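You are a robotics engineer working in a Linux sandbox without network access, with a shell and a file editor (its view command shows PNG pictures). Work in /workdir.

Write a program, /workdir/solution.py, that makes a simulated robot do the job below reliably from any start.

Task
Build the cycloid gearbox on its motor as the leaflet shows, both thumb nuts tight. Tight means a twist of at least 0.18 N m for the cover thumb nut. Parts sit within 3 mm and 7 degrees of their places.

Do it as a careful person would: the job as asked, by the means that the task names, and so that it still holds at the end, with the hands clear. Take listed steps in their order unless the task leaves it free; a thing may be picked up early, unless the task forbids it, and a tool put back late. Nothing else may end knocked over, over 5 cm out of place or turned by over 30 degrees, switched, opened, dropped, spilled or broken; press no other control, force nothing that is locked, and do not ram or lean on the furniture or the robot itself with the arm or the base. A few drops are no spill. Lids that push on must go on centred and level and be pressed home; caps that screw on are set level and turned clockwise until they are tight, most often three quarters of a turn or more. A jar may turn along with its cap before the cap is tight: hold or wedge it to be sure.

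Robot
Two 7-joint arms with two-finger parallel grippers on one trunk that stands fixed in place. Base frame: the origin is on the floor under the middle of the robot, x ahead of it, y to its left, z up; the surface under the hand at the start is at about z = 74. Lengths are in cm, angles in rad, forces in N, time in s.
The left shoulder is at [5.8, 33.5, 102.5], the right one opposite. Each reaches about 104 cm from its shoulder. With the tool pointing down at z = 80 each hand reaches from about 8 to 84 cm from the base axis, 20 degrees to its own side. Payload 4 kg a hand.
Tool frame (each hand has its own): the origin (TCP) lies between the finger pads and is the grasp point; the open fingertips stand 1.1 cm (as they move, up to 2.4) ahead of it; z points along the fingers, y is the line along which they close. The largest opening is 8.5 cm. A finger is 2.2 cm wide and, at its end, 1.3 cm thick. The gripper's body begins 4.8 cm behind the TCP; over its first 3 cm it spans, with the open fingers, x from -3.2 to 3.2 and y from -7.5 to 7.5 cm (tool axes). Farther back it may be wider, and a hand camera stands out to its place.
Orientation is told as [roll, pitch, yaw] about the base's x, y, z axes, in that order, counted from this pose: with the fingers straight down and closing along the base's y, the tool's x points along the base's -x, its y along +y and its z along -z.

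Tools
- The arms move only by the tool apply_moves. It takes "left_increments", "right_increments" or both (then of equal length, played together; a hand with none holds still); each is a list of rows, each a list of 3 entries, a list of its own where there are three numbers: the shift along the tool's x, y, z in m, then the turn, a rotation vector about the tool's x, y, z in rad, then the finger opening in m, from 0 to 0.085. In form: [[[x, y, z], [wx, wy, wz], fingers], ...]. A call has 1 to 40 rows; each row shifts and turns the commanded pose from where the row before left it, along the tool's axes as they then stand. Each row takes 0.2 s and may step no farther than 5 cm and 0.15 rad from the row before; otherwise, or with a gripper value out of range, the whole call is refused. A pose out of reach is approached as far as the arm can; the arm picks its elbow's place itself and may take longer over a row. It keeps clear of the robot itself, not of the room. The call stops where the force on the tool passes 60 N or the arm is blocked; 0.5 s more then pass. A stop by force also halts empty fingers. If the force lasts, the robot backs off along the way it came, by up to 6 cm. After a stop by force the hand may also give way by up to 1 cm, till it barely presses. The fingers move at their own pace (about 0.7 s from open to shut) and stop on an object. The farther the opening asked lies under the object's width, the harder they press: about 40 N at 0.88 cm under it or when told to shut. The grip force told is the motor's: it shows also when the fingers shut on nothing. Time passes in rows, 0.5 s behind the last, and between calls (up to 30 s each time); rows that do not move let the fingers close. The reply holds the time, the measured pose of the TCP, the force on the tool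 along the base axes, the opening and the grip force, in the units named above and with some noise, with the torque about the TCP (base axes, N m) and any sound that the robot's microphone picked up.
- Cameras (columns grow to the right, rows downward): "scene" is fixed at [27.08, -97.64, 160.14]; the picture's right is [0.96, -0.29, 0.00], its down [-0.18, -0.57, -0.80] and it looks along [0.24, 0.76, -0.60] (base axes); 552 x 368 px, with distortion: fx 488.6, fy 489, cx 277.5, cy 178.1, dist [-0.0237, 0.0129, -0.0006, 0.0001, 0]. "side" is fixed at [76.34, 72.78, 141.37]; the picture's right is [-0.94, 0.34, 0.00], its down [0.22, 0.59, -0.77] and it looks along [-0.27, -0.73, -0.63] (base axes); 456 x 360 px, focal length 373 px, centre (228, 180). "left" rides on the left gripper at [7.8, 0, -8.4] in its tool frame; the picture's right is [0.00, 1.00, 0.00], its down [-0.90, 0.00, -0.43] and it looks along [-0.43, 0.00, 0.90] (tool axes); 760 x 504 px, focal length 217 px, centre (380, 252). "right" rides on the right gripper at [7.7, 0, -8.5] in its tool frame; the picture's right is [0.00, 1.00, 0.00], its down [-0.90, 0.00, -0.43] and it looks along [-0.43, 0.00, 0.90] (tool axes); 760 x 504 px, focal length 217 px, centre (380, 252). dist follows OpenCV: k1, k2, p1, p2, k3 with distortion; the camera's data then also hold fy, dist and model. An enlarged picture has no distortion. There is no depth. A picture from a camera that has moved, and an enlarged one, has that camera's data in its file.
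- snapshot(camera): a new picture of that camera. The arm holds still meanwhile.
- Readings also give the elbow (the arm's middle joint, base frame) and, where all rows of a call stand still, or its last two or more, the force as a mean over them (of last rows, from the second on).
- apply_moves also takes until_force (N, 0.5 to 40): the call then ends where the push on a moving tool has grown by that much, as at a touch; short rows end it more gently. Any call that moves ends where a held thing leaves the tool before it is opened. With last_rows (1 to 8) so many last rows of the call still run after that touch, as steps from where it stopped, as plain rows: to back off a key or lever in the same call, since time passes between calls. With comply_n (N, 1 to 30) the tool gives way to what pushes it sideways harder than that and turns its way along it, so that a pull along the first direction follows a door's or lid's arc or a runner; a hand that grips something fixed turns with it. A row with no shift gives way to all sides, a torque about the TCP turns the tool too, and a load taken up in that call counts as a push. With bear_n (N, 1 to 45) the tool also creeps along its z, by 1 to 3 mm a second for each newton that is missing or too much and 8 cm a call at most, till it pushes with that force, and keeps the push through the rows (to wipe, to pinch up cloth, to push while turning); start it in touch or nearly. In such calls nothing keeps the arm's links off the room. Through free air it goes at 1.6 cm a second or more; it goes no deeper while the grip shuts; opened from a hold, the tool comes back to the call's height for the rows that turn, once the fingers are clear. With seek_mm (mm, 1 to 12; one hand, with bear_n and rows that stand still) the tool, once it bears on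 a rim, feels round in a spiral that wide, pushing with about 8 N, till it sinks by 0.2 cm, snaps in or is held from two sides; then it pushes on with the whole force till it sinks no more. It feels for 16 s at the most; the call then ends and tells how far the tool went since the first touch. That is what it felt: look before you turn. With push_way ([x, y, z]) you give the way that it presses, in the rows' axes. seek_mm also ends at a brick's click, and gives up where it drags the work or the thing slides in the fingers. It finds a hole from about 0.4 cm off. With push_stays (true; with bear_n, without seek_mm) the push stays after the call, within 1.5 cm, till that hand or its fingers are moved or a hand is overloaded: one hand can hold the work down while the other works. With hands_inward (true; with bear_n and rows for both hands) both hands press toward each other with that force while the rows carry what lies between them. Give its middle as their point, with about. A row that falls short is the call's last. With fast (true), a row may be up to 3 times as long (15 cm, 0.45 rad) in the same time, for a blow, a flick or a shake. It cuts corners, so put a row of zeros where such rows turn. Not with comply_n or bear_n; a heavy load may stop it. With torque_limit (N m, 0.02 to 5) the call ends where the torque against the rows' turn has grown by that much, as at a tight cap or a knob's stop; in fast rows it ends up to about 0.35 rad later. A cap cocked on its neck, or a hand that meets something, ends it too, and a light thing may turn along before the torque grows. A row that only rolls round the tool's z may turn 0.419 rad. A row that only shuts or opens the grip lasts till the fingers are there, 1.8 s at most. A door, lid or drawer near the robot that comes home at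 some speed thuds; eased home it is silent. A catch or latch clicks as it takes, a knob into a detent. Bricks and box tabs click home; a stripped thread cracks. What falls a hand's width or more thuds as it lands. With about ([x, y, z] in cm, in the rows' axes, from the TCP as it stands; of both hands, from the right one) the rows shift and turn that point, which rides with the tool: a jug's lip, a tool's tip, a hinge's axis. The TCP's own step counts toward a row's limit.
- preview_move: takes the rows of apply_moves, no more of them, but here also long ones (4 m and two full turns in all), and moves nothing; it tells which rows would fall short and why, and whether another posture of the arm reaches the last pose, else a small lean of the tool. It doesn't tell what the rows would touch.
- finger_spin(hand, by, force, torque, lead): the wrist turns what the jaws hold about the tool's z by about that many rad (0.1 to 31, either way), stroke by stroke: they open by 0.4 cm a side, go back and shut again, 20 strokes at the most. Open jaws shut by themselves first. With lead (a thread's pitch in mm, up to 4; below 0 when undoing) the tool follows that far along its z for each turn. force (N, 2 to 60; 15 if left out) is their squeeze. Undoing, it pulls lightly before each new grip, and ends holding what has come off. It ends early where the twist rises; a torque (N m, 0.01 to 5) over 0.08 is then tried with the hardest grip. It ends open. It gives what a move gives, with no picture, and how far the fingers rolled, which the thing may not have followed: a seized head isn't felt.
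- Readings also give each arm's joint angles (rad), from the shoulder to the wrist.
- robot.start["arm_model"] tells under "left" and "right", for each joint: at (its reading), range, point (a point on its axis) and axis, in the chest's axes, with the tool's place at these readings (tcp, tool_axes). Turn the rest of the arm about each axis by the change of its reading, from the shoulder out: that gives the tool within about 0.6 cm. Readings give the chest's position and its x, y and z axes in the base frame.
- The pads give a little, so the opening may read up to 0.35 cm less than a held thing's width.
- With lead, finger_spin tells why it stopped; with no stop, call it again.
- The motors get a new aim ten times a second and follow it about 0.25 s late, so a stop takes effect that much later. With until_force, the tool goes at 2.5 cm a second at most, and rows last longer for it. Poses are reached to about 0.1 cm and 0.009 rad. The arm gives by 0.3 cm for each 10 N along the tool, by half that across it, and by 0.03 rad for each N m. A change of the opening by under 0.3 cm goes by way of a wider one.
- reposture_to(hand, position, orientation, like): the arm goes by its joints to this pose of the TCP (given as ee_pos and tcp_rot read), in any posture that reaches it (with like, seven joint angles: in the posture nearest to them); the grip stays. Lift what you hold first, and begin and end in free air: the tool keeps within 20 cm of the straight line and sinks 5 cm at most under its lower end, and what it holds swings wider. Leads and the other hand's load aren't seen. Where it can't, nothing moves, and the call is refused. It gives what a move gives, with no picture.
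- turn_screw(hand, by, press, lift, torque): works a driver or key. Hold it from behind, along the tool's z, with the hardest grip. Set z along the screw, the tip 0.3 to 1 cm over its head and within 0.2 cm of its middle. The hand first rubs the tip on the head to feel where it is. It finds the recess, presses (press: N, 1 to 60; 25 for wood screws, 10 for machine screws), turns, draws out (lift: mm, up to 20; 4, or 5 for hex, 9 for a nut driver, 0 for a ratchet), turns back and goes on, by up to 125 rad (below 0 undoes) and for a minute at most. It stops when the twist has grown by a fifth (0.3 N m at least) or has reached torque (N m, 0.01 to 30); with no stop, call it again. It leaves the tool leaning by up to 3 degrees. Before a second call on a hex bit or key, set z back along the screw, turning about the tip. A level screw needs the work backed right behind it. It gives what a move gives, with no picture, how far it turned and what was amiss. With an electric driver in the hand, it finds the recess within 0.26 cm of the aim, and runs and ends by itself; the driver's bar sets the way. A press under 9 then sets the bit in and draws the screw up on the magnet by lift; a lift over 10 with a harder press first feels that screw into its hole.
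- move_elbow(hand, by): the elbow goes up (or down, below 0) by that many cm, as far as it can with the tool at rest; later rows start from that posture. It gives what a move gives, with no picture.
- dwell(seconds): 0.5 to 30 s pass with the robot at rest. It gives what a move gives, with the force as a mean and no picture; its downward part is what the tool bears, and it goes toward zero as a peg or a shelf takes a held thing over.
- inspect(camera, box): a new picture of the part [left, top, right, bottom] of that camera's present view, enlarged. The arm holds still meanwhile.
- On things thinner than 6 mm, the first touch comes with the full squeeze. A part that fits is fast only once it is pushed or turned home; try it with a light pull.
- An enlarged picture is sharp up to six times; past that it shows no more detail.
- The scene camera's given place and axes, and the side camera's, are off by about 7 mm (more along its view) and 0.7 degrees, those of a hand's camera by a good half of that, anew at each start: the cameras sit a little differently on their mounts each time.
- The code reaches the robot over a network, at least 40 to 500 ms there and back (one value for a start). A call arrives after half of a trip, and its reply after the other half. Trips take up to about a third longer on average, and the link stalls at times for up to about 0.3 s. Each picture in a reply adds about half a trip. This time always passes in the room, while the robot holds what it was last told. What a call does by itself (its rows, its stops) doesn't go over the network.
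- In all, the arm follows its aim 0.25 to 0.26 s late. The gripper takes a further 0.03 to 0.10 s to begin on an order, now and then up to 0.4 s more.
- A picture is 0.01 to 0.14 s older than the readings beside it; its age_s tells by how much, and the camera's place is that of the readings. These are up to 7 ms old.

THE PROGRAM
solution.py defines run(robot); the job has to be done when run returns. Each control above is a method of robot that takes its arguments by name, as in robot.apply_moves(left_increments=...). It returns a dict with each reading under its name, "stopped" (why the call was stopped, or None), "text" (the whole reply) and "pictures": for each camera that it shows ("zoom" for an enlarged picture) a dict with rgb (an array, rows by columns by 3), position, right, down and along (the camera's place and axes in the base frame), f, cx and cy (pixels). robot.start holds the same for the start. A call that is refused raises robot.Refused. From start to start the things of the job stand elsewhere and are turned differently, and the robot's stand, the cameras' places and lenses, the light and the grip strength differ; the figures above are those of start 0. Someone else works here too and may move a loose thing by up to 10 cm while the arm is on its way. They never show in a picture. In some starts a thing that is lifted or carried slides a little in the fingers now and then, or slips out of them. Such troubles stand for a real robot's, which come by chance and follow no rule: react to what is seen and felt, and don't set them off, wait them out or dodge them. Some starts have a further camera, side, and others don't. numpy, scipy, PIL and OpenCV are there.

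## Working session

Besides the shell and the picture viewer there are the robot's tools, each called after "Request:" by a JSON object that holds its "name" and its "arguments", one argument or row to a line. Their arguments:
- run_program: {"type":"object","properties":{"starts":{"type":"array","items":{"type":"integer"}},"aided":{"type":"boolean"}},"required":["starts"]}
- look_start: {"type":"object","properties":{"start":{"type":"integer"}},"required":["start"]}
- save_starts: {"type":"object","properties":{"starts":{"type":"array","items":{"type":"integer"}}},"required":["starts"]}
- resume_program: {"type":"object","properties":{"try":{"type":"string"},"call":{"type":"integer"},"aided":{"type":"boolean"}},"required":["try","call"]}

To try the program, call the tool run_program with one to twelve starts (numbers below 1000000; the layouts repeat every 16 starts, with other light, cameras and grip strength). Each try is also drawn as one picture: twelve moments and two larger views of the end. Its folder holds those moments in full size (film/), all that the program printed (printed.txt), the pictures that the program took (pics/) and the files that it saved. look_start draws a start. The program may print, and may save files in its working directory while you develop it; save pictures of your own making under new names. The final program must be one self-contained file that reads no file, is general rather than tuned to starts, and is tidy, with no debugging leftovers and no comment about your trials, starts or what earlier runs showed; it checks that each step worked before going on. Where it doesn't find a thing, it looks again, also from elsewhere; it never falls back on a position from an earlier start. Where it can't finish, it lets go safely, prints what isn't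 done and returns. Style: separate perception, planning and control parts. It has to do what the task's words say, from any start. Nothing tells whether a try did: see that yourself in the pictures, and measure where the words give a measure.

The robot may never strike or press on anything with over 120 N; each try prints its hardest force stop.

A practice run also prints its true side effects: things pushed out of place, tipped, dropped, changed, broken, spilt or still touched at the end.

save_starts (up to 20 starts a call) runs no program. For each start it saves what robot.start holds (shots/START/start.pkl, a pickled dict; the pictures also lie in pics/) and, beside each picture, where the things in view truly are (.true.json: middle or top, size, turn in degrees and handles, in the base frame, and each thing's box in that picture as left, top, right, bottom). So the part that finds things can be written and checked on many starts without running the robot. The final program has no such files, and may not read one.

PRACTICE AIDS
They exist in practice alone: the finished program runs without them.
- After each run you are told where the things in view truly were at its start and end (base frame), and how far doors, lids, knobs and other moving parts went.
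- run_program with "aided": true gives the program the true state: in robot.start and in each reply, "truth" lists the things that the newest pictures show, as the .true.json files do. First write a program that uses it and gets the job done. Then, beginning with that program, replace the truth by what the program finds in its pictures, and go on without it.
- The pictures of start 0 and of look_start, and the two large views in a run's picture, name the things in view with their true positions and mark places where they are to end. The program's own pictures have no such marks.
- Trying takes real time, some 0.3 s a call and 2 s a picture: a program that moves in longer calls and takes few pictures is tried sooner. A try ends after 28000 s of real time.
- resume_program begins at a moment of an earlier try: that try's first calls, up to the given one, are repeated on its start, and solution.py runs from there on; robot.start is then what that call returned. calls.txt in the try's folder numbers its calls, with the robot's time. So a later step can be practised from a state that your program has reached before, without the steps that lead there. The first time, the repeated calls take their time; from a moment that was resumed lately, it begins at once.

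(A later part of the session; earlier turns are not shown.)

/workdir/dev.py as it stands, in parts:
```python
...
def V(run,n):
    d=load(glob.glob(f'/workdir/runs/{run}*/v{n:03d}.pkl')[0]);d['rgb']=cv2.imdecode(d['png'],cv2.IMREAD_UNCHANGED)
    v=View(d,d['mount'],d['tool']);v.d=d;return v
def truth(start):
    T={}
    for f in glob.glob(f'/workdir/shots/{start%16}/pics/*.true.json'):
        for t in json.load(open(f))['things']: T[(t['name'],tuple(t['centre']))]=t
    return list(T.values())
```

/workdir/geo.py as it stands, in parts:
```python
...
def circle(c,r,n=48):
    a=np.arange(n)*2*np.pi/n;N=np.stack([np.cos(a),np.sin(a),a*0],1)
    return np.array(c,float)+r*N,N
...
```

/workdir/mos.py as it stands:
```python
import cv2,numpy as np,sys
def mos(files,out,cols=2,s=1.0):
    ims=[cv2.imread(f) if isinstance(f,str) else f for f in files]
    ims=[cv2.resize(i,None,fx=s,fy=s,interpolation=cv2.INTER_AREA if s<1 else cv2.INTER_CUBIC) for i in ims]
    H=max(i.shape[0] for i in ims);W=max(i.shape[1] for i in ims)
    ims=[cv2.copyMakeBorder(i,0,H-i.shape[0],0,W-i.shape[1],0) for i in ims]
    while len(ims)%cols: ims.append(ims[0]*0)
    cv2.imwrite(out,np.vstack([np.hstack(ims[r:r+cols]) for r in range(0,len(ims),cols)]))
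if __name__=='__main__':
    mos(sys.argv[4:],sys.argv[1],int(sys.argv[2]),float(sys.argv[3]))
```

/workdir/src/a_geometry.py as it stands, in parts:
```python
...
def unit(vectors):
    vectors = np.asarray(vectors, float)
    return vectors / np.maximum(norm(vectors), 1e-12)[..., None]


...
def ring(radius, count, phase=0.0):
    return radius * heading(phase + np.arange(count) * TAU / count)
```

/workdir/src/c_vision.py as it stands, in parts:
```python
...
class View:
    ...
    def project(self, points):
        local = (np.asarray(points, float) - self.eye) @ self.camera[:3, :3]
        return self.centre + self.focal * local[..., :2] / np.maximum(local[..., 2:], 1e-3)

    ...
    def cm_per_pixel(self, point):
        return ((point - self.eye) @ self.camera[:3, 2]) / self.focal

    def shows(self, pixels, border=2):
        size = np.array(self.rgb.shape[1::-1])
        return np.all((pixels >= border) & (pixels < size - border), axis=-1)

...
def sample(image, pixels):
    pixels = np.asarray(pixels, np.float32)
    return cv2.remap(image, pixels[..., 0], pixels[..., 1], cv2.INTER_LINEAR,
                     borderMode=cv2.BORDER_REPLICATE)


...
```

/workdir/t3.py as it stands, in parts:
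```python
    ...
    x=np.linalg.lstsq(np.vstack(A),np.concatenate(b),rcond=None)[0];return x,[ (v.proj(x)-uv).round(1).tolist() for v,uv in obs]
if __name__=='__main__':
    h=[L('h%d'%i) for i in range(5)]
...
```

Request:
{"name": "run_program", "arguments": {
  "starts": [1,2,3,4,5,7,8,9,11,13,14,15]
}}

```text
start 1: the program ran to its end; ended at 39 s after 22 calls; force stops 0; side effects: none; picture: runs/011_start1/film.png
truly, at the start (base frame, cm): yellow cam middle [51.0, -11.7, 74.6], turned 139.0 degrees; orange lobed disc middle [71.5, 15.8, 74.5], turned 155.0 degrees; green cam middle [77.4, -2.2, 74.6], turned -152.0 degrees; blue lobed disc middle [60.5, 15.9, 74.5], turned 8.0 degrees; ring roller middle [53.1, -30.5, 76.9], turned -89.0 degrees; ring roller middle [53.2, -34.7, 76.9], turned -89.0 degrees; ring roller middle [53.3, -38.9, 76.9], turned -89.0 degrees; ring roller middle [53.4, -43.1, 76.9], turned -89.0 degrees; ring roller middle [58.1, -30.4, 76.9], turned -89.0 degrees; ring roller middle [58.2, -34.6, 76.9], turned -89.0 degrees; ring roller middle [58.3, -38.8, 76.9], turned -89.0 degrees; ring roller middle [58.4, -43.0, 76.9], turned -89.0 degrees; output flange middle [73.2, 32.6, 76.9], turned 92.0 degrees; ball bearing middle [59.9, 4.3, 74.5], turned -154.0 degrees; gearbox cover middle [73.3, -35.3, 74.9], turned -128.0 degrees; cover thumb nut middle [83.4, 0.2, 74.7], turned -132.0 degrees
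truly, at the end (base frame, cm): yellow cam middle [51.0, -11.7, 74.6], turned 139.0 degrees; orange lobed disc middle [71.5, 15.8, 74.5], turned 155.0 degrees; green cam middle [77.4, -2.2, 74.6], turned -152.0 degrees; blue lobed disc middle [60.5, 15.9, 74.5], turned 8.0 degrees; ring roller middle [53.1, -30.5, 76.9], turned -89.0 degrees; ring roller middle [53.2, -34.7, 76.9], turned -89.0 degrees; ring roller middle [53.3, -38.9, 76.9], turned -89.0 degrees; ring roller middle [53.4, -43.1, 76.9], turned -89.0 degrees; ring roller middle [58.1, -30.4, 76.9], turned -89.0 degrees; ring roller middle [58.2, -34.6, 76.9], turned -89.0 degrees; ring roller middle [58.3, -38.8, 76.9], turned -89.0 degrees; ring roller middle [58.4, -43.0, 76.9], turned -89.0 degrees; output flange middle [73.2, 32.6, 76.9], turned 92.0 degrees; ball bearing middle [59.9, 4.3, 74.5], turned -154.0 degrees; gearbox cover middle [73.3, -35.3, 74.9], turned -128.0 degrees; cover thumb nut middle [83.4, 0.2, 74.7], turned -132.0 degrees
[-0.71, 0.023, -0.424, 1.728, 0.01, 1.395, 0.281]
[-0.372, 0.014, -0.075, 1.738, 0.0, 1.391, 0.298]

start 2: the program ran to its end; ended at 44 s after 22 calls; force stops 0; side effects: none; picture: runs/011_start2/film.png
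truly, at the start (base frame, cm): yellow cam middle [80.4, 38.9, 74.6], turned 68.0 degrees; orange lobed disc middle [70.3, 34.2, 74.5], turned 24.0 degrees; green cam middle [50.8, 25.4, 74.6], turned -2.0 degrees; blue lobed disc middle [54.8, 15.2, 74.5], turned -73.0 degrees; ring roller middle [63.3, -17.8, 76.9], turned -87.0 degrees; ring roller middle [63.5, -22.0, 76.9], turned -87.0 degrees; ring roller middle [63.7, -26.2, 76.9], turned -87.0 degrees; ring roller middle [63.9, -30.4, 76.9], turned -87.0 degrees; ring roller middle [68.3, -17.6, 76.9], turned -87.0 degrees; ring roller middle [68.5, -21.8, 76.9], turned -87.0 degrees; ring roller middle [68.7, -26.0, 76.9], turned -87.0 degrees; ring roller middle [68.9, -30.2, 76.9], turned -87.0 degrees; output flange middle [54.5, 45.1, 76.9], turned -119.0 degrees; ball bearing middle [66.1, 20.2, 74.5], turned 101.0 degrees; gearbox cover middle [74.8, 0.6, 74.9], turned -85.0 degrees; cover thumb nut middle [52.1, 5.3, 74.7], turned 165.0 degrees
truly, at the end (base frame, cm): yellow cam middle [80.4, 38.9, 74.6], turned 68.0 degrees; orange lobed disc middle [70.3, 34.2, 74.5], turned 24.0 degrees; green cam middle [50.8, 25.4, 74.6], turned -2.0 degrees; blue lobed disc middle [54.8, 15.2, 74.5], turned -73.0 degrees; ring roller middle [63.3, -17.8, 76.9], turned -87.0 degrees; ring roller middle [63.5, -22.0, 76.9], turned -87.0 degrees; ring roller middle [63.7, -26.2, 76.9], turned -87.0 degrees; ring roller middle [63.9, -30.4, 76.9], turned -87.0 degrees; ring roller middle [68.3, -17.6, 76.9], turned -87.0 degrees; ring roller middle [68.5, -21.8, 76.9], turned -87.0 degrees; ring roller middle [68.7, -26.0, 76.9], turned -87.0 degrees; ring roller middle [68.9, -30.2, 76.9], turned -87.0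 degrees; output flange middle [54.5, 45.1, 76.9], turned -119.0 degrees; ball bearing middle [66.1, 20.2, 74.5], turned 101.0 degrees; gearbox cover middle [74.8, 0.6, 74.9], turned -85.0 degrees; cover thumb nut middle [52.1, 5.3, 74.7], turned 165.0 degrees
[-0.367, 0.009, -0.068, 1.74, -0.003, 1.389, 0.3]
[-0.438, 0.016, -0.147, 1.733, 0.003, 1.395, 0.29]

start 3: the program ran to its end; ended at 33 s after 16 calls; force stops 0; side effects: none; picture: runs/011_start3/film.png
truly, at the start (base frame, cm): yellow cam middle [54.3, 41.8, 74.6], turned -121.0 degrees; orange lobed disc middle [90.8, 28.5, 74.5], turned 2.0 degrees; green cam middle [56.8, -7.1, 74.6], turned -89.0 degrees; blue lobed disc middle [51.6, 13.7, 74.5], turned 44.0 degrees; ring roller middle [56.0, -15.5, 76.9], turned -87.0 degrees; ring roller middle [56.2, -19.7, 76.9], turned -87.0 degrees; ring roller middle [56.4, -23.9, 76.9], turned -87.0 degrees; ring roller middle [56.6, -28.1, 76.9], turned -87.0 degrees; ring roller middle [61.0, -15.3, 76.9], turned -87.0 degrees; ring roller middle [61.2, -19.5, 76.9], turned -87.0 degrees; ring roller middle [61.4, -23.7, 76.9], turned -87.0 degrees; ring roller middle [61.6, -27.9, 76.9], turned -87.0 degrees; output flange middle [70.3, 16.5, 76.9], turned -5.0 degrees; ball bearing middle [75.8, -0.2, 74.5], turned 51.0 degrees; gearbox cover middle [77.6, -15.5, 74.9], turned 77.0 degrees; cover thumb nut middle [72.3, 28.3, 74.7], turned -19.0 degrees
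truly, at the end (base frame, cm): yellow cam middle [54.3, 41.8, 74.6], turned -121.0 degrees; orange lobed disc middle [90.8, 28.5, 74.5], turned 2.0 degrees; green cam middle [56.8, -7.1, 74.6], turned -89.0 degrees; blue lobed disc middle [51.6, 13.7, 74.5], turned 44.0 degrees; ring roller middle [56.0, -15.5, 76.9], turned -87.0 degrees; ring roller middle [56.2, -19.7, 76.9], turned -87.0 degrees; ring roller middle [56.4, -23.9, 76.9], turned -87.0 degrees; ring roller middle [56.6, -28.1, 76.9], turned -87.0 degrees; ring roller middle [61.0, -15.3, 76.9], turned -87.0 degrees; ring roller middle [61.2, -19.5, 76.9], turned -87.0 degrees; ring roller middle [61.4, -23.7, 76.9], turned -87.0 degrees; ring roller middle [61.6, -27.9, 76.9], turned -87.0 degrees; output flange middle [70.3, 16.5, 76.9], turned -5.0 degrees; ball bearing middle [75.8, -0.2, 74.5], turned 51.0 degrees; gearbox cover middle [77.6, -15.5, 74.9], turned 77.0 degrees; cover thumb nut middle [72.3, 28.3, 74.7], turned -19.0 degrees
[-0.405, 0.014, -0.106, 1.737, 0.0, 1.393, 0.297]
[-0.281, 0.009, 0.01, 1.742, 0.003, 1.391, 0.291]

start 4: the program ran to its end; ended at 43 s after 20 calls; force stops 0; side effects: none; picture: runs/011_start4/film.png
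truly, at the start (base frame, cm): yellow cam middle [73.2, -4.5, 74.6], turned 26.0 degrees; orange lobed disc middle [51.5, -14.8, 74.5], turned -118.0 degrees; green cam middle [69.9, -22.8, 74.6], turned -50.0 degrees; blue lobed disc middle [61.1, 18.8, 74.5], turned 134.0 degrees; ring roller middle [51.5, -23.6, 76.9], turned -89.0 degrees; ring roller middle [51.5, -27.8, 76.9], turned -89.0 degrees; ring roller middle [51.6, -32.0, 76.9], turned -89.0 degrees; ring roller middle [51.7, -36.2, 76.9], turned -89.0 degrees; ring roller middle [56.5, -23.6, 76.9], turned -89.0 degrees; ring roller middle [56.5, -27.8, 76.9], turned -89.0 degrees; ring roller middle [56.6, -32.0, 76.9], turned -89.0 degrees; ring roller middle [56.7, -36.2, 76.9], turned -89.0 degrees; output flange middle [63.7, 3.5, 76.9], turned -47.0 degrees; ball bearing middle [54.8, -0.5, 74.5], turned 8.0 degrees; gearbox cover middle [79.2, -35.3, 74.9], turned 18.0 degrees; cover thumb nut middle [74.0, 27.0, 74.7], turned -35.0 degrees
truly, at the end (base frame, cm): yellow cam middle [73.2, -4.5, 74.6], turned 26.0 degrees; orange lobed disc middle [51.5, -14.8, 74.5], turned -118.0 degrees; green cam middle [69.9, -22.8, 74.6], turned -50.0 degrees; blue lobed disc middle [61.1, 18.8, 74.5], turned 134.0 degrees; ring roller middle [51.5, -23.6, 76.9], turned -89.0 degrees; ring roller middle [51.5, -27.8, 76.9], turned -89.0 degrees; ring roller middle [51.6, -32.0, 76.9], turned -89.0 degrees; ring roller middle [51.7, -36.2, 76.9], turned -89.0 degrees; ring roller middle [56.5, -23.6, 76.9], turned -89.0 degrees; ring roller middle [56.5, -27.8, 76.9], turned -89.0 degrees; ring roller middle [56.6, -32.0, 76.9], turned -89.0 degrees; ring roller middle [56.7, -36.2, 76.9], turned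 -89.0 degrees; output flange middle [63.7, 3.5, 76.9], turned -47.0 degrees; ball bearing middle [54.8, -0.5, 74.5], turned 8.0 degrees; gearbox cover middle [79.2, -35.3, 74.9], turned 18.0 degrees; cover thumb nut middle [74.0, 27.0, 74.7], turned -35.0 degrees
[-0.702, 0.024, -0.408, 1.728, 0.005, 1.395, 0.291]
[-0.614, 0.017, -0.325, 1.733, 0.007, 1.389, 0.29]

start 5: the program ran to its end; ended at 39 s after 20 calls; force stops 0; side effects: none; picture: runs/011_start5/film.png
truly, at the start (base frame, cm): yellow cam middle [79.6, 24.3, 74.6], turned -90.0 degrees; orange lobed disc middle [55.3, 16.1, 74.5], turned 106.0 degrees; green cam middle [76.8, 13.6, 74.6], turned 143.0 degrees; blue lobed disc middle [67.2, 14.6, 74.5], turned -59.0 degrees; ring roller middle [61.1, -30.2, 76.9], turned -94.0 degrees; ring roller middle [60.8, -34.4, 76.9], turned -94.0 degrees; ring roller middle [60.5, -38.6, 76.9], turned -94.0 degrees; ring roller middle [60.2, -42.8, 76.9], turned -94.0 degrees; ring roller middle [66.1, -30.6, 76.9], turned -94.0 degrees; ring roller middle [65.8, -34.8, 76.9], turned -94.0 degrees; ring roller middle [65.5, -39.0, 76.9], turned -94.0 degrees; ring roller middle [65.2, -43.1, 76.9], turned -94.0 degrees; output flange middle [58.5, 0.8, 76.9], turned 49.0 degrees; ball bearing middle [71.6, 22.4, 74.5], turned 19.0 degrees; gearbox cover middle [76.6, -8.9, 74.9], turned 67.0 degrees; cover thumb nut middle [73.5, 5.7, 74.7], turned -43.0 degrees
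truly, at the end (base frame, cm): yellow cam middle [79.6, 24.3, 74.6], turned -90.0 degrees; orange lobed disc middle [55.3, 16.1, 74.5], turned 106.0 degrees; green cam middle [76.8, 13.6, 74.6], turned 143.0 degrees; blue lobed disc middle [67.2, 14.6, 74.5], turned -59.0 degrees; ring roller middle [61.1, -30.2, 76.9], turned -94.0 degrees; ring roller middle [60.8, -34.4, 76.9], turned -94.0 degrees; ring roller middle [60.5, -38.6, 76.9], turned -94.0 degrees; ring roller middle [60.2, -42.8, 76.9], turned -94.0 degrees; ring roller middle [66.1, -30.6, 76.9], turned -94.0 degrees; ring roller middle [65.8, -34.8, 76.9], turned -94.0 degrees; ring roller middle [65.5, -39.0, 76.9], turned -94.0 degrees; ring roller middle [65.2, -43.1, 76.9], turned -94.0 degrees; output flange middle [58.5, 0.8, 76.9], turned 49.0 degrees; ball bearing middle [71.6, 22.4, 74.5], turned 19.0 degrees; gearbox cover middle [76.6, -8.9, 74.9], turned 67.0 degrees; cover thumb nut middle [73.5, 5.7, 74.7], turned -43.0 degrees
[-0.654, 0.019, -0.363, 1.731, 0.005, 1.391, 0.295]
[-0.496, 0.016, -0.202, 1.735, 0.003, 1.391, 0.291]

start 7: the program ran to its end; ended at 47 s after 22 calls; force stops 0; side effects: none; picture: runs/011_start7/film.png
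truly, at the start (base frame, cm): yellow cam middle [57.9, 24.3, 74.6], turned 51.0 degrees; orange lobed disc middle [74.2, 23.8, 74.5], turned -164.0 degrees; green cam middle [66.1, -28.2, 74.6], turned 117.0 degrees; blue lobed disc middle [87.5, 10.4, 74.5], turned 170.0 degrees; ring roller middle [58.5, -39.3, 76.9], turned -63.0 degrees; ring roller middle [60.4, -43.0, 76.9], turned -63.0 degrees; ring roller middle [62.3, -46.8, 76.9], turned -63.0 degrees; ring roller middle [64.2, -50.5, 76.9], turned -63.0 degrees; ring roller middle [63.0, -37.0, 76.9], turned -63.0 degrees; ring roller middle [64.9, -40.8, 76.9], turned -63.0 degrees; ring roller middle [66.8, -44.5, 76.9], turned -63.0 degrees; ring roller middle [68.6, -48.3, 76.9], turned -63.0 degrees; output flange middle [54.7, -21.0, 76.9], turned -92.0 degrees; ball bearing middle [64.6, 14.8, 74.5], turned -2.0 degrees; gearbox cover middle [83.1, -6.6, 74.9], turned 118.0 degrees; cover thumb nut middle [66.3, 4.0, 74.7], turned -86.0 degrees
truly, at the end (base frame, cm): yellow cam middle [57.9, 24.3, 74.6], turned 51.0 degrees; orange lobed disc middle [74.2, 23.8, 74.5], turned -164.0 degrees; green cam middle [66.1, -28.2, 74.6], turned 117.0 degrees; blue lobed disc middle [87.5, 10.4, 74.5], turned 170.0 degrees; ring roller middle [58.5, -39.3, 76.9], turned -63.0 degrees; ring roller middle [60.4, -43.0, 76.9], turned -63.0 degrees; ring roller middle [62.3, -46.8, 76.9], turned -63.0 degrees; ring roller middle [64.2, -50.5, 76.9], turned -63.0 degrees; ring roller middle [63.0, -37.0, 76.9], turned -63.0 degrees; ring roller middle [64.9, -40.8, 76.9], turned -63.0 degrees; ring roller middle [66.8, -44.5, 76.9], turned -63.0 degrees; ring roller middle [68.6, -48.3, 76.9], turned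 -63.0 degrees; output flange middle [54.7, -21.0, 76.9], turned -92.0 degrees; ball bearing middle [64.6, 14.8, 74.5], turned -2.0 degrees; gearbox cover middle [83.1, -6.6, 74.9], turned 118.0 degrees; cover thumb nut middle [66.3, 4.0, 74.7], turned -86.0 degrees
[-0.419, 0.014, -0.12, 1.735, -0.003, 1.395, 0.295]
[-0.41, 0.014, -0.115, 1.738, 0.0, 1.391, 0.298]

start 8: the program ran to its end; ended at 35 s after 20 calls; force stops 0; side effects: none; picture: runs/011_start8/film.png
truly, at the start (base frame, cm): yellow cam middle [71.4, -18.4, 74.6], turned -104.0 degrees; orange lobed disc middle [69.3, -9.3, 74.5], turned -42.0 degrees; green cam middle [46.5, -5.8, 74.6], turned 23.0 degrees; blue lobed disc middle [54.6, -4.4, 74.5], turned 56.0 degrees; ring roller middle [48.8, -26.5, 76.9], turned -105.0 degrees; ring roller middle [47.7, -30.5, 76.9], turned -105.0 degrees; ring roller middle [46.6, -34.6, 76.9], turned -105.0 degrees; ring roller middle [45.6, -38.7, 76.9], turned -105.0 degrees; ring roller middle [53.6, -27.8, 76.9], turned -105.0 degrees; ring roller middle [52.6, -31.8, 76.9], turned -105.0 degrees; ring roller middle [51.5, -35.9, 76.9], turned -105.0 degrees; ring roller middle [50.4, -39.9, 76.9], turned -105.0 degrees; output flange middle [62.0, 19.7, 76.9], turned 160.0 degrees; ball bearing middle [69.5, 1.4, 74.5], turned -1.0 degrees; gearbox cover middle [69.6, -39.9, 74.9], turned -132.0 degrees; cover thumb nut middle [46.8, 7.0, 74.7], turned 127.0 degrees
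truly, at the end (base frame, cm): yellow cam middle [71.4, -18.4, 74.6], turned -104.0 degrees; orange lobed disc middle [69.3, -9.3, 74.5], turned -42.0 degrees; green cam middle [46.5, -5.8, 74.6], turned 23.0 degrees; blue lobed disc middle [54.6, -4.4, 74.5], turned 56.0 degrees; ring roller middle [48.8, -26.5, 76.9], turned -105.0 degrees; ring roller middle [47.7, -30.5, 76.9], turned -105.0 degrees; ring roller middle [46.6, -34.6, 76.9], turned -105.0 degrees; ring roller middle [45.6, -38.7, 76.9], turned -105.0 degrees; ring roller middle [53.6, -27.8, 76.9], turned -105.0 degrees; ring roller middle [52.6, -31.8, 76.9], turned -105.0 degrees; ring roller middle [51.5, -35.9, 76.9], turned -105.0 degrees; ring roller middle [50.4, -39.9, 76.9], turned -105.0 degrees; output flange middle [62.0, 19.7, 76.9], turned 160.0 degrees; ball bearing middle [69.5, 1.4, 74.5], turned -1.0 degrees; gearbox cover middle [69.6, -39.9, 74.9], turned -132.0 degrees; cover thumb nut middle [46.8, 7.0, 74.7], turned 127.0 degrees
[-0.677, 0.019, -0.393, 1.733, 0.01, 1.388, 0.283]
[-0.358, 0.014, -0.061, 1.738, -0.002, 1.393, 0.298]

start 9: the program ran to its end; ended at 35 s after 18 calls; force stops 0; side effects: none; picture: runs/011_start9/film.png
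truly, at the start (base frame, cm): yellow cam middle [71.6, -17.1, 74.6], turned -112.0 degrees; orange lobed disc middle [60.5, 13.7, 74.5], turned 94.0 degrees; green cam middle [80.4, -20.8, 74.6], turned -149.0 degrees; blue lobed disc middle [54.4, 0.8, 74.5], turned 40.0 degrees; ring roller middle [58.3, -26.0, 76.9], turned -77.0 degrees; ring roller middle [59.3, -30.1, 76.9], turned -77.0 degrees; ring roller middle [60.2, -34.1, 76.9], turned -77.0 degrees; ring roller middle [61.2, -38.2, 76.9], turned -77.0 degrees; ring roller middle [63.2, -24.8, 76.9], turned -77.0 degrees; ring roller middle [64.1, -28.9, 76.9], turned -77.0 degrees; ring roller middle [65.1, -33.0, 76.9], turned -77.0 degrees; ring roller middle [66.0, -37.1, 76.9], turned -77.0 degrees; output flange middle [71.1, -2.3, 76.9], turned 139.0 degrees; ball bearing middle [83.3, 19.6, 74.5], turned 81.0 degrees; gearbox cover middle [82.2, -35.1, 74.9], turned -96.0 degrees; cover thumb nut middle [83.8, -10.5, 74.7], turned -172.0 degrees
truly, at the end (base frame, cm): yellow cam middle [71.6, -17.1, 74.6], turned -112.0 degrees; orange lobed disc middle [60.5, 13.7, 74.5], turned 94.0 degrees; green cam middle [80.4, -20.8, 74.6], turned -149.0 degrees; blue lobed disc middle [54.4, 0.8, 74.5], turned 40.0 degrees; ring roller middle [58.3, -26.0, 76.9], turned -77.0 degrees; ring roller middle [59.3, -30.1, 76.9], turned -77.0 degrees; ring roller middle [60.2, -34.1, 76.9], turned -77.0 degrees; ring roller middle [61.2, -38.2, 76.9], turned -77.0 degrees; ring roller middle [63.2, -24.8, 76.9], turned -77.0 degrees; ring roller middle [64.1, -28.9, 76.9], turned -77.0 degrees; ring roller middle [65.1, -33.0, 76.9], turned -77.0 degrees; ring roller middle [66.0, -37.1, 76.9],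 turned -77.0 degrees; output flange middle [71.1, -2.3, 76.9], turned 139.0 degrees; ball bearing middle [83.3, 19.6, 74.5], turned 81.0 degrees; gearbox cover middle [82.2, -35.1, 74.9], turned -96.0 degrees; cover thumb nut middle [83.8, -10.5, 74.7], turned -172.0 degrees
[-0.714, 0.023, -0.431, 1.73, 0.016, 1.393, 0.279]
[-0.234, 0.005, 0.065, 1.745, -0.003, 1.389, 0.302]

start 11: the program ran to its end; ended at 38 s after 18 calls; force stops 0; side effects: none; picture: runs/011_start11/film.png
truly, at the start (base frame, cm): yellow cam middle [46.7, 13.4, 74.6], turned 124.0 degrees; orange lobed disc middle [53.7, 14.9, 74.5], turned -179.0 degrees; green cam middle [45.3, -11.8, 74.6], turned -168.0 degrees; blue lobed disc middle [58.9, 29.6, 74.5], turned -157.0 degrees; ring roller middle [54.1, -22.2, 76.9], turned -111.0 degrees; ring roller middle [52.6, -26.1, 76.9], turned -111.0 degrees; ring roller middle [51.1, -30.0, 76.9], turned -111.0 degrees; ring roller middle [49.6, -33.9, 76.9], turned -111.0 degrees; ring roller middle [58.8, -24.0, 76.9], turned -111.0 degrees; ring roller middle [57.3, -27.9, 76.9], turned -111.0 degrees; ring roller middle [55.8, -31.8, 76.9], turned -111.0 degrees; ring roller middle [54.2, -35.7, 76.9], turned -111.0 degrees; output flange middle [67.7, 10.3, 76.9], turned -62.0 degrees; ball bearing middle [68.3, -5.1, 74.5], turned -25.0 degrees; gearbox cover middle [71.2, -32.6, 74.9], turned 122.0 degrees; cover thumb nut middle [76.8, 2.3, 74.7], turned 79.0 degrees
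truly, at the end (base frame, cm): yellow cam middle [46.7, 13.4, 74.6], turned 124.0 degrees; orange lobed disc middle [53.7, 14.9, 74.5], turned -179.0 degrees; green cam middle [45.3, -11.8, 74.6], turned -168.0 degrees; blue lobed disc middle [58.9, 29.6, 74.5], turned -157.0 degrees; ring roller middle [54.1, -22.2, 76.9], turned -111.0 degrees; ring roller middle [52.6, -26.1, 76.9], turned -111.0 degrees; ring roller middle [51.1, -30.0, 76.9], turned -111.0 degrees; ring roller middle [49.6, -33.9, 76.9], turned -111.0 degrees; ring roller middle [58.8, -24.0, 76.9], turned -111.0 degrees; ring roller middle [57.3, -27.9, 76.9], turned -111.0 degrees; ring roller middle [55.8, -31.8, 76.9], turned -111.0 degrees; ring roller middle [54.2, -35.7, 76.9], turned -111.0 degrees; output flange middle [67.7, 10.3, 76.9], turned -62.0 degrees; ball bearing middle [68.3, -5.1, 74.5], turned -25.0 degrees; gearbox cover middle [71.2, -32.6, 74.9], turned 122.0 degrees; cover thumb nut middle [76.8, 2.3, 74.7], turned 79.0 degrees
[-0.74, 0.026, -0.459, 1.726, 0.016, 1.395, 0.283]
[-0.365, 0.014, -0.065, 1.735, -0.002, 1.395, 0.3]

start 13: the program ran to its end; ended at 36 s after 16 calls; force stops 0; side effects: none; picture: runs/011_start13/film.png
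truly, at the start (base frame, cm): yellow cam middle [53.6, -0.6, 74.6], turned 165.0 degrees; orange lobed disc middle [62.1, 33.3, 74.5], turned -56.0 degrees; green cam middle [75.6, 46.8, 74.6], turned -24.0 degrees; blue lobed disc middle [67.8, 48.0, 74.5], turned 103.0 degrees; ring roller middle [58.1, -16.9, 76.9], turned -93.0 degrees; ring roller middle [57.9, -21.1, 76.9], turned -93.0 degrees; ring roller middle [57.7, -25.3, 76.9], turned -93.0 degrees; ring roller middle [57.5, -29.5, 76.9], turned -93.0 degrees; ring roller middle [63.1, -17.2, 76.9], turned -93.0 degrees; ring roller middle [62.9, -21.4, 76.9], turned -93.0 degrees; ring roller middle [62.7, -25.6, 76.9], turned -93.0 degrees; ring roller middle [62.5, -29.8, 76.9], turned -93.0 degrees; output flange middle [54.0, 45.1, 76.9], turned 110.0 degrees; ball bearing middle [55.4, 15.6, 74.5], turned 93.0 degrees; gearbox cover middle [74.0, -1.3, 74.9], turned 82.0 degrees; cover thumb nut middle [79.1, 18.6, 74.7], turned -29.0 degrees
truly, at the end (base frame, cm): yellow cam middle [53.6, -0.6, 74.6], turned 165.0 degrees; orange lobed disc middle [62.1, 33.3, 74.5], turned -56.0 degrees; green cam middle [75.6, 46.8, 74.6], turned -24.0 degrees; blue lobed disc middle [67.8, 48.0, 74.5], turned 103.0 degrees; ring roller middle [58.1, -16.9, 76.9], turned -93.0 degrees; ring roller middle [57.9, -21.1, 76.9], turned -93.0 degrees; ring roller middle [57.7, -25.3, 76.9], turned -93.0 degrees; ring roller middle [57.5, -29.5, 76.9], turned -93.0 degrees; ring roller middle [63.1, -17.2, 76.9], turned -93.0 degrees; ring roller middle [62.9, -21.4, 76.9], turned -93.0 degrees; ring roller middle [62.7, -25.6, 76.9], turned -93.0 degrees; ring roller middle [62.5, -29.8, 76.9], turned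 -93.0 degrees; output flange middle [54.0, 45.1, 76.9], turned 110.0 degrees; ball bearing middle [55.4, 15.6, 74.5], turned 93.0 degrees; gearbox cover middle [74.0, -1.3, 74.9], turned 82.0 degrees; cover thumb nut middle [79.1, 18.6, 74.7], turned -29.0 degrees
[-0.262, 0.009, 0.035, 1.74, -0.002, 1.393, 0.293]
[-0.679, 0.023, -0.391, 1.728, 0.009, 1.393, 0.29]

start 14: the program ran to its end; ended at 37 s after 20 calls; force stops 0; side effects: none; picture: runs/011_start14/film.png
truly, at the start (base frame, cm): yellow cam middle [72.1, 18.3, 74.6], turned -180.0 degrees; orange lobed disc middle [75.1, -6.1, 74.5], turned 131.0 degrees; green cam middle [47.3, -17.6, 74.6], turned -138.0 degrees; blue lobed disc middle [47.1, 3.0, 74.5], turned 118.0 degrees; ring roller middle [53.9, -34.2, 76.9], turned -92.0 degrees; ring roller middle [53.7, -38.4, 76.9], turned -92.0 degrees; ring roller middle [53.6, -42.6, 76.9], turned -92.0 degrees; ring roller middle [53.4, -46.8, 76.9], turned -92.0 degrees; ring roller middle [58.9, -34.5, 76.9], turned -92.0 degrees; ring roller middle [58.7, -38.6, 76.9], turned -92.0 degrees; ring roller middle [58.6, -42.8, 76.9], turned -92.0 degrees; ring roller middle [58.4, -47.0, 76.9], turned -92.0 degrees; output flange middle [61.1, 17.4, 76.9], turned -35.0 degrees; ball bearing middle [62.7, 2.6, 74.5], turned -121.0 degrees; gearbox cover middle [73.1, -31.2, 74.9], turned 74.0 degrees; cover thumb nut middle [48.7, -4.8, 74.7], turned 0.0 degrees
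truly, at the end (base frame, cm): yellow cam middle [72.1, 18.3, 74.6], turned -180.0 degrees; orange lobed disc middle [75.1, -6.1, 74.5], turned 131.0 degrees; green cam middle [47.3, -17.6, 74.6], turned -138.0 degrees; blue lobed disc middle [47.1, 3.0, 74.5], turned 118.0 degrees; ring roller middle [53.9, -34.2, 76.9], turned -92.0 degrees; ring roller middle [53.7, -38.4, 76.9], turned -92.0 degrees; ring roller middle [53.6, -42.6, 76.9], turned -92.0 degrees; ring roller middle [53.4, -46.8, 76.9], turned -92.0 degrees; ring roller middle [58.9, -34.5, 76.9], turned -92.0 degrees; ring roller middle [58.7, -38.6, 76.9], turned -92.0 degrees; ring roller middle [58.6, -42.8, 76.9], turned -92.0 degrees; ring roller middle [58.4, -47.0, 76.9], turned -92.0 degrees; output flange middle [61.1, 17.4, 76.9], turned -35.0 degrees; ball bearing middle [62.7, 2.6, 74.5], turned -121.0 degrees; gearbox cover middle [73.1, -31.2, 74.9], turned 74.0 degrees; cover thumb nut middle [48.7, -4.8, 74.7], turned 0.0 degrees
[-0.719, 0.026, -0.433, 1.726, 0.01, 1.395, 0.283]
[-0.443, 0.012, -0.145, 1.738, -0.002, 1.391, 0.297]

start 15: the program ran to its end; ended at 37 s after 16 calls; force stops 0; side effects: none; picture: runs/011_start15/film.png
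truly, at the start (base frame, cm): yellow cam middle [66.9, 27.0, 74.6], turned -92.0 degrees; orange lobed disc middle [75.4, 30.7, 74.5], turned 54.0 degrees; green cam middle [80.6, 20.2, 74.6], turned -73.0 degrees; blue lobed disc middle [53.4, 13.5, 74.5], turned -7.0 degrees; ring roller middle [58.1, -18.3, 76.9], turned -113.0 degrees; ring roller middle [56.4, -22.1, 76.9], turned -113.0 degrees; ring roller middle [54.8, -26.0, 76.9], turned -113.0 degrees; ring roller middle [53.1, -29.9, 76.9], turned -113.0 degrees; ring roller middle [62.7, -20.2, 76.9], turned -113.0 degrees; ring roller middle [61.0, -24.1, 76.9], turned -113.0 degrees; ring roller middle [59.4, -28.0, 76.9], turned -113.0 degrees; ring roller middle [57.7, -31.8, 76.9], turned -113.0 degrees; output flange middle [66.0, 47.3, 76.9], turned -63.0 degrees; ball bearing middle [73.6, 8.6, 74.5], turned -45.0 degrees; gearbox cover middle [75.4, -15.8, 74.9], turned -70.0 degrees; cover thumb nut middle [76.1, -2.2, 74.7], turned 82.0 degrees
truly, at the end (base frame, cm): yellow cam middle [66.9, 27.0, 74.6], turned -92.0 degrees; orange lobed disc middle [75.4, 30.7, 74.5], turned 54.0 degrees; green cam middle [80.6, 20.2, 74.6], turned -73.0 degrees; blue lobed disc middle [53.4, 13.5, 74.5], turned -7.0 degrees; ring roller middle [58.1, -18.3, 76.9], turned -113.0 degrees; ring roller middle [56.4, -22.1, 76.9], turned -113.0 degrees; ring roller middle [54.8, -26.0, 76.9], turned -113.0 degrees; ring roller middle [53.1, -29.9, 76.9], turned -113.0 degrees; ring roller middle [62.7, -20.2, 76.9], turned -113.0 degrees; ring roller middle [61.0, -24.1, 76.9], turned -113.0 degrees; ring roller middle [59.4, -28.0, 76.9], turned -113.0 degrees; ring roller middle [57.7, -31.8,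 76.9], turned -113.0 degrees; output flange middle [66.0, 47.3, 76.9], turned -63.0 degrees; ball bearing middle [73.6, 8.6, 74.5], turned -45.0 degrees; gearbox cover middle [75.4, -15.8, 74.9], turned -70.0 degrees; cover thumb nut middle [76.1, -2.2, 74.7], turned 82.0 degrees
[-0.581, 0.016, -0.29, 1.735, 0.007, 1.389, 0.288]
[-0.531, 0.014, -0.241, 1.735, 0.005, 1.391, 0.29]
```

```bash
cd /workdir && cat > t11.py <<'E'
from dev import *
def ortho(vs,g=.3):
    X,Y=np.meshgrid(np.arange(110,35,-g),np.arange(68,-68,-g),indexing='ij')
    P=np.dstack([X,Y,np.full_like(X,74)])
    best=np.zeros(X.shape);out=np.zeros(X.shape+(3,),np.uint8)
    for v in vs:
        px=v.project(P);ok=v.shows(px);w=unit(v.eye-P)[...,2]*ok
        im=sample(v.rgb,px);m=w>best;out[m]=im[m];best[m]=w[m]
    return out[:,:,::-1]
ims=[]
for r in ['010']+[f'011_start{s}/..' for s in ()]: pass
R=['010_start0']+[f'011_start{s}' for s in(1,2,3,4,5,7,8,9,11,13,14,15)]
if __name__=='__main__':
    for r in R[1:]:
        im=ortho([V(r,n) for n in range(1,7)]).copy();cv2.putText(im,r[9:],(5,20),0,.7,(0,0,255),2);ims.append(im)
    mos(ims,'v/a.png',4)
E
sed -i "s#runs/{run}\*/v#runs/{run}{\"\" if \"start\" in run else \"*\"}/v#" dev.py; grep -n "def V" -A2 dev.py; python3 t11.py
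```

```text
16:def V(run,n):
17-    d=load(glob.glob(f'/workdir/runs/{run}{"" if "start" in run else "*"}/v{n:03d}.pkl')[0]);d['rgb']=cv2.imdecode(d['png'],cv2.IMREAD_UNCHANGED)
18-    v=View(d,d['mount'],d['tool']);v.d=d;return v
```

View /workdir/v/a.png

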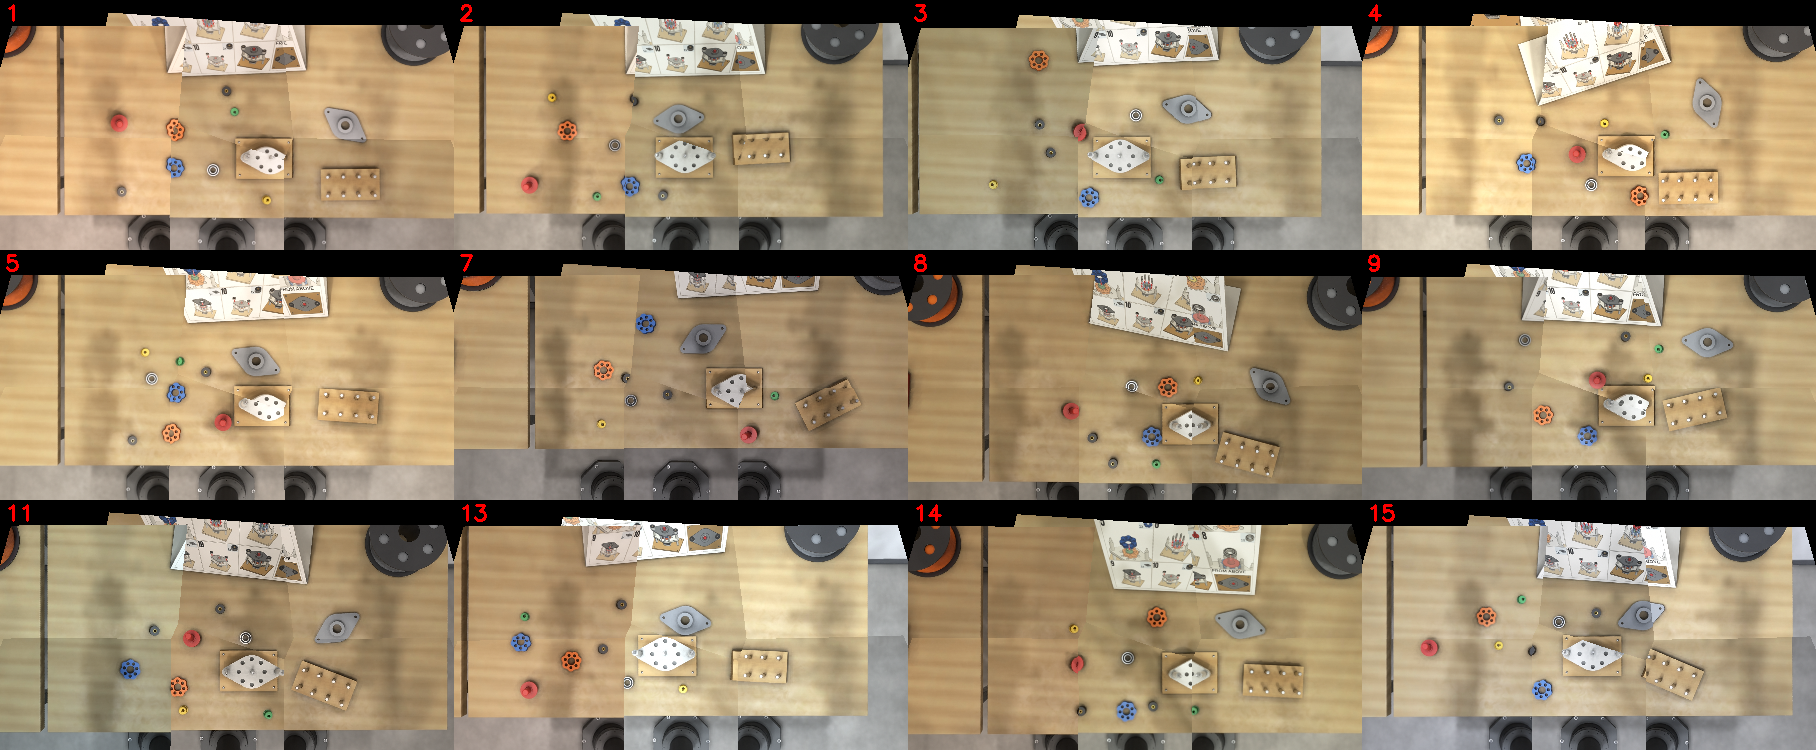

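```bash
cd /workdir && cat > t12.py <<'E'
from dev import *
from t11 import R
S={}
im=np.full((700,900,3),255,np.uint8)
col={'yellow cam':(0,220,255),'orange lobed disc':(0,140,255),'green cam':(0,200,0),'blue lobed disc':(255,80,0),'ring roller':(255,0,255),'output flange':(0,0,200),'ball bearing':(200,200,0),'gearbox cover':(150,150,150),'cover thumb nut':(0,0,0)}
geo={'yellow cam':(.85,1.2),'green cam':(.85,1.2),'orange lobed disc':(2.42,1),'blue lobed disc':(2.42,1),'ring roller':(.1,5.2),'output flange':(1.7,2.45),'ball bearing':(1.3,1),'gearbox cover':(3.2,.7),'cover thumb nut':(1,1.5)}
P=lambda t:(int(450+t[1]*450),int(350-t[2]*400))
for r in R:
    s=int(r[9:])
    for n in range(1,7):
        v=V(r,n);t=v.tones;m=np.median(t.reshape(-1,3),0);t=t-m
        if n in(1,5): 
            for q in t.reshape(-1,3)[np.random.randint(0,760*504,100)]: cv2.circle(im,P(q),0,(100,150,180),-1)
        for o in truth(s):
            rad,h=geo[o['name']];c=np.array(o['centre']);c[2]=74+h
            px=v.project(c+ring(rad,16))
            if not v.shows(px,15).all(): continue
            # centre on the part
            q=np.median(sample(t,px[None])[0],0);S.setdefault(o['name'],[]).append(q);cv2.circle(im,P(q),2,col[o['name']],-1)
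for k,a in S.items(): a=np.array(a);print(k,len(a),np.percentile(a,[3,50,97],axis=0).T.round(2).tolist())
for g in np.arange(-1,1.01,.2): cv2.line(im,P([0,g,-1]),P([0,g,1]),(220,220,220));cv2.line(im,P([0,-1,g]),P([0,1,g]),(220,220,220))
cv2.imwrite('v/a.png',im)
E
python3 t12.py
```

```text
green cam 30 [[-0.47, -0.15, -0.02], [-0.6, -0.48, -0.2], [-0.16, -0.1, -0.03]]
ring roller 198 [[-0.24, 0.11, 0.48], [-0.15, -0.06, 0.05], [-0.04, 0.17, 0.28]]
ball bearing 45 [[-0.44, -0.15, 0.16], [-0.13, -0.11, -0.03], [0.1, 0.22, 0.26]]
yellow cam 35 [[-0.44, -0.03, 0.12], [-0.07, 0.01, 0.08], [-0.66, -0.49, -0.2]]
gearbox cover 26 [[-0.18, -0.06, 0.03], [-0.14, -0.13, -0.11], [0.23, 0.26, 0.27]]
cover thumb nut 32 [[-0.72, -0.49, -0.18], [-0.12, -0.09, 0.0], [0.02, 0.2, 0.24]]
orange lobed disc 34 [[-0.3, -0.11, 0.01], [0.2, 0.31, 0.4], [-0.28, -0.13, -0.04]]
blue lobed disc 28 [[-0.3, -0.1, -0.02], [-0.44, -0.31, -0.13], [0.32, 0.53, 0.63]]
output flange 30 [[-0.42, -0.29, -0.12], [0.44, 0.57, 0.66], [0.17, 0.21, 0.22]]
```

View /workdir/v/a.png

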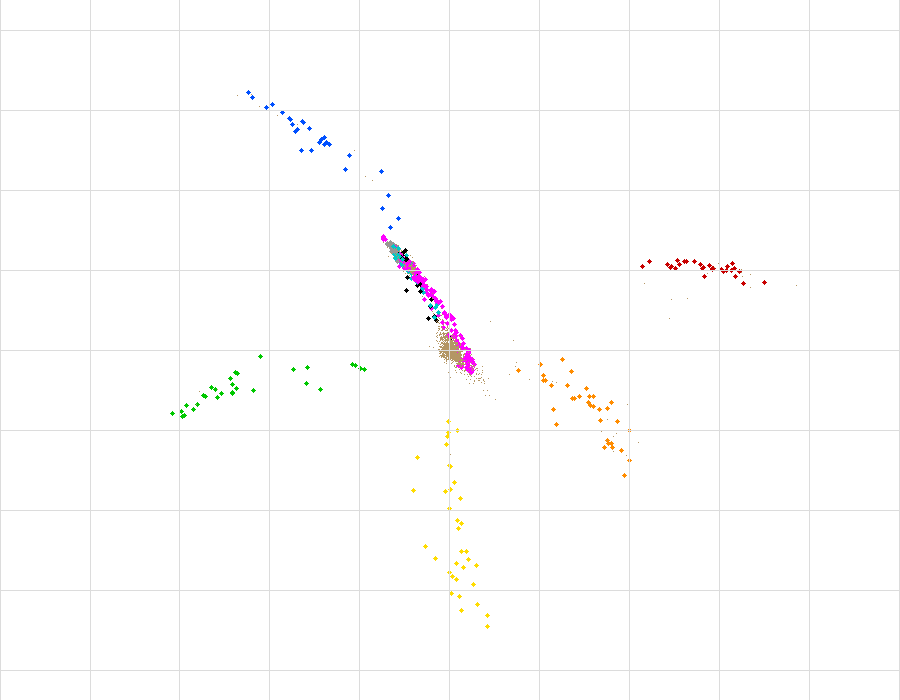

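```bash
cd /workdir && cat > t13.py <<'E'
from dev import *
from t11 import R
ims=[]
for r in R[1:]:
    s=int(r[9:]);c=np.mean([o['centre'] for o in truth(s) if o['name']=='ring roller'],0)
    for n in(1,4):
        v=V(r,n);u=v.project(c);k=v.cm_per_pixel(c)
        im=cv2.getRectSubPix(v.rgb,(int(24/k),int(16/k)),tuple(u));ims.append(cv2.resize(im,(300,200))[:,:,::-1])
mos(ims,'v/a.png',6)
E
python3 t13.py
```

```text
(no output)
```

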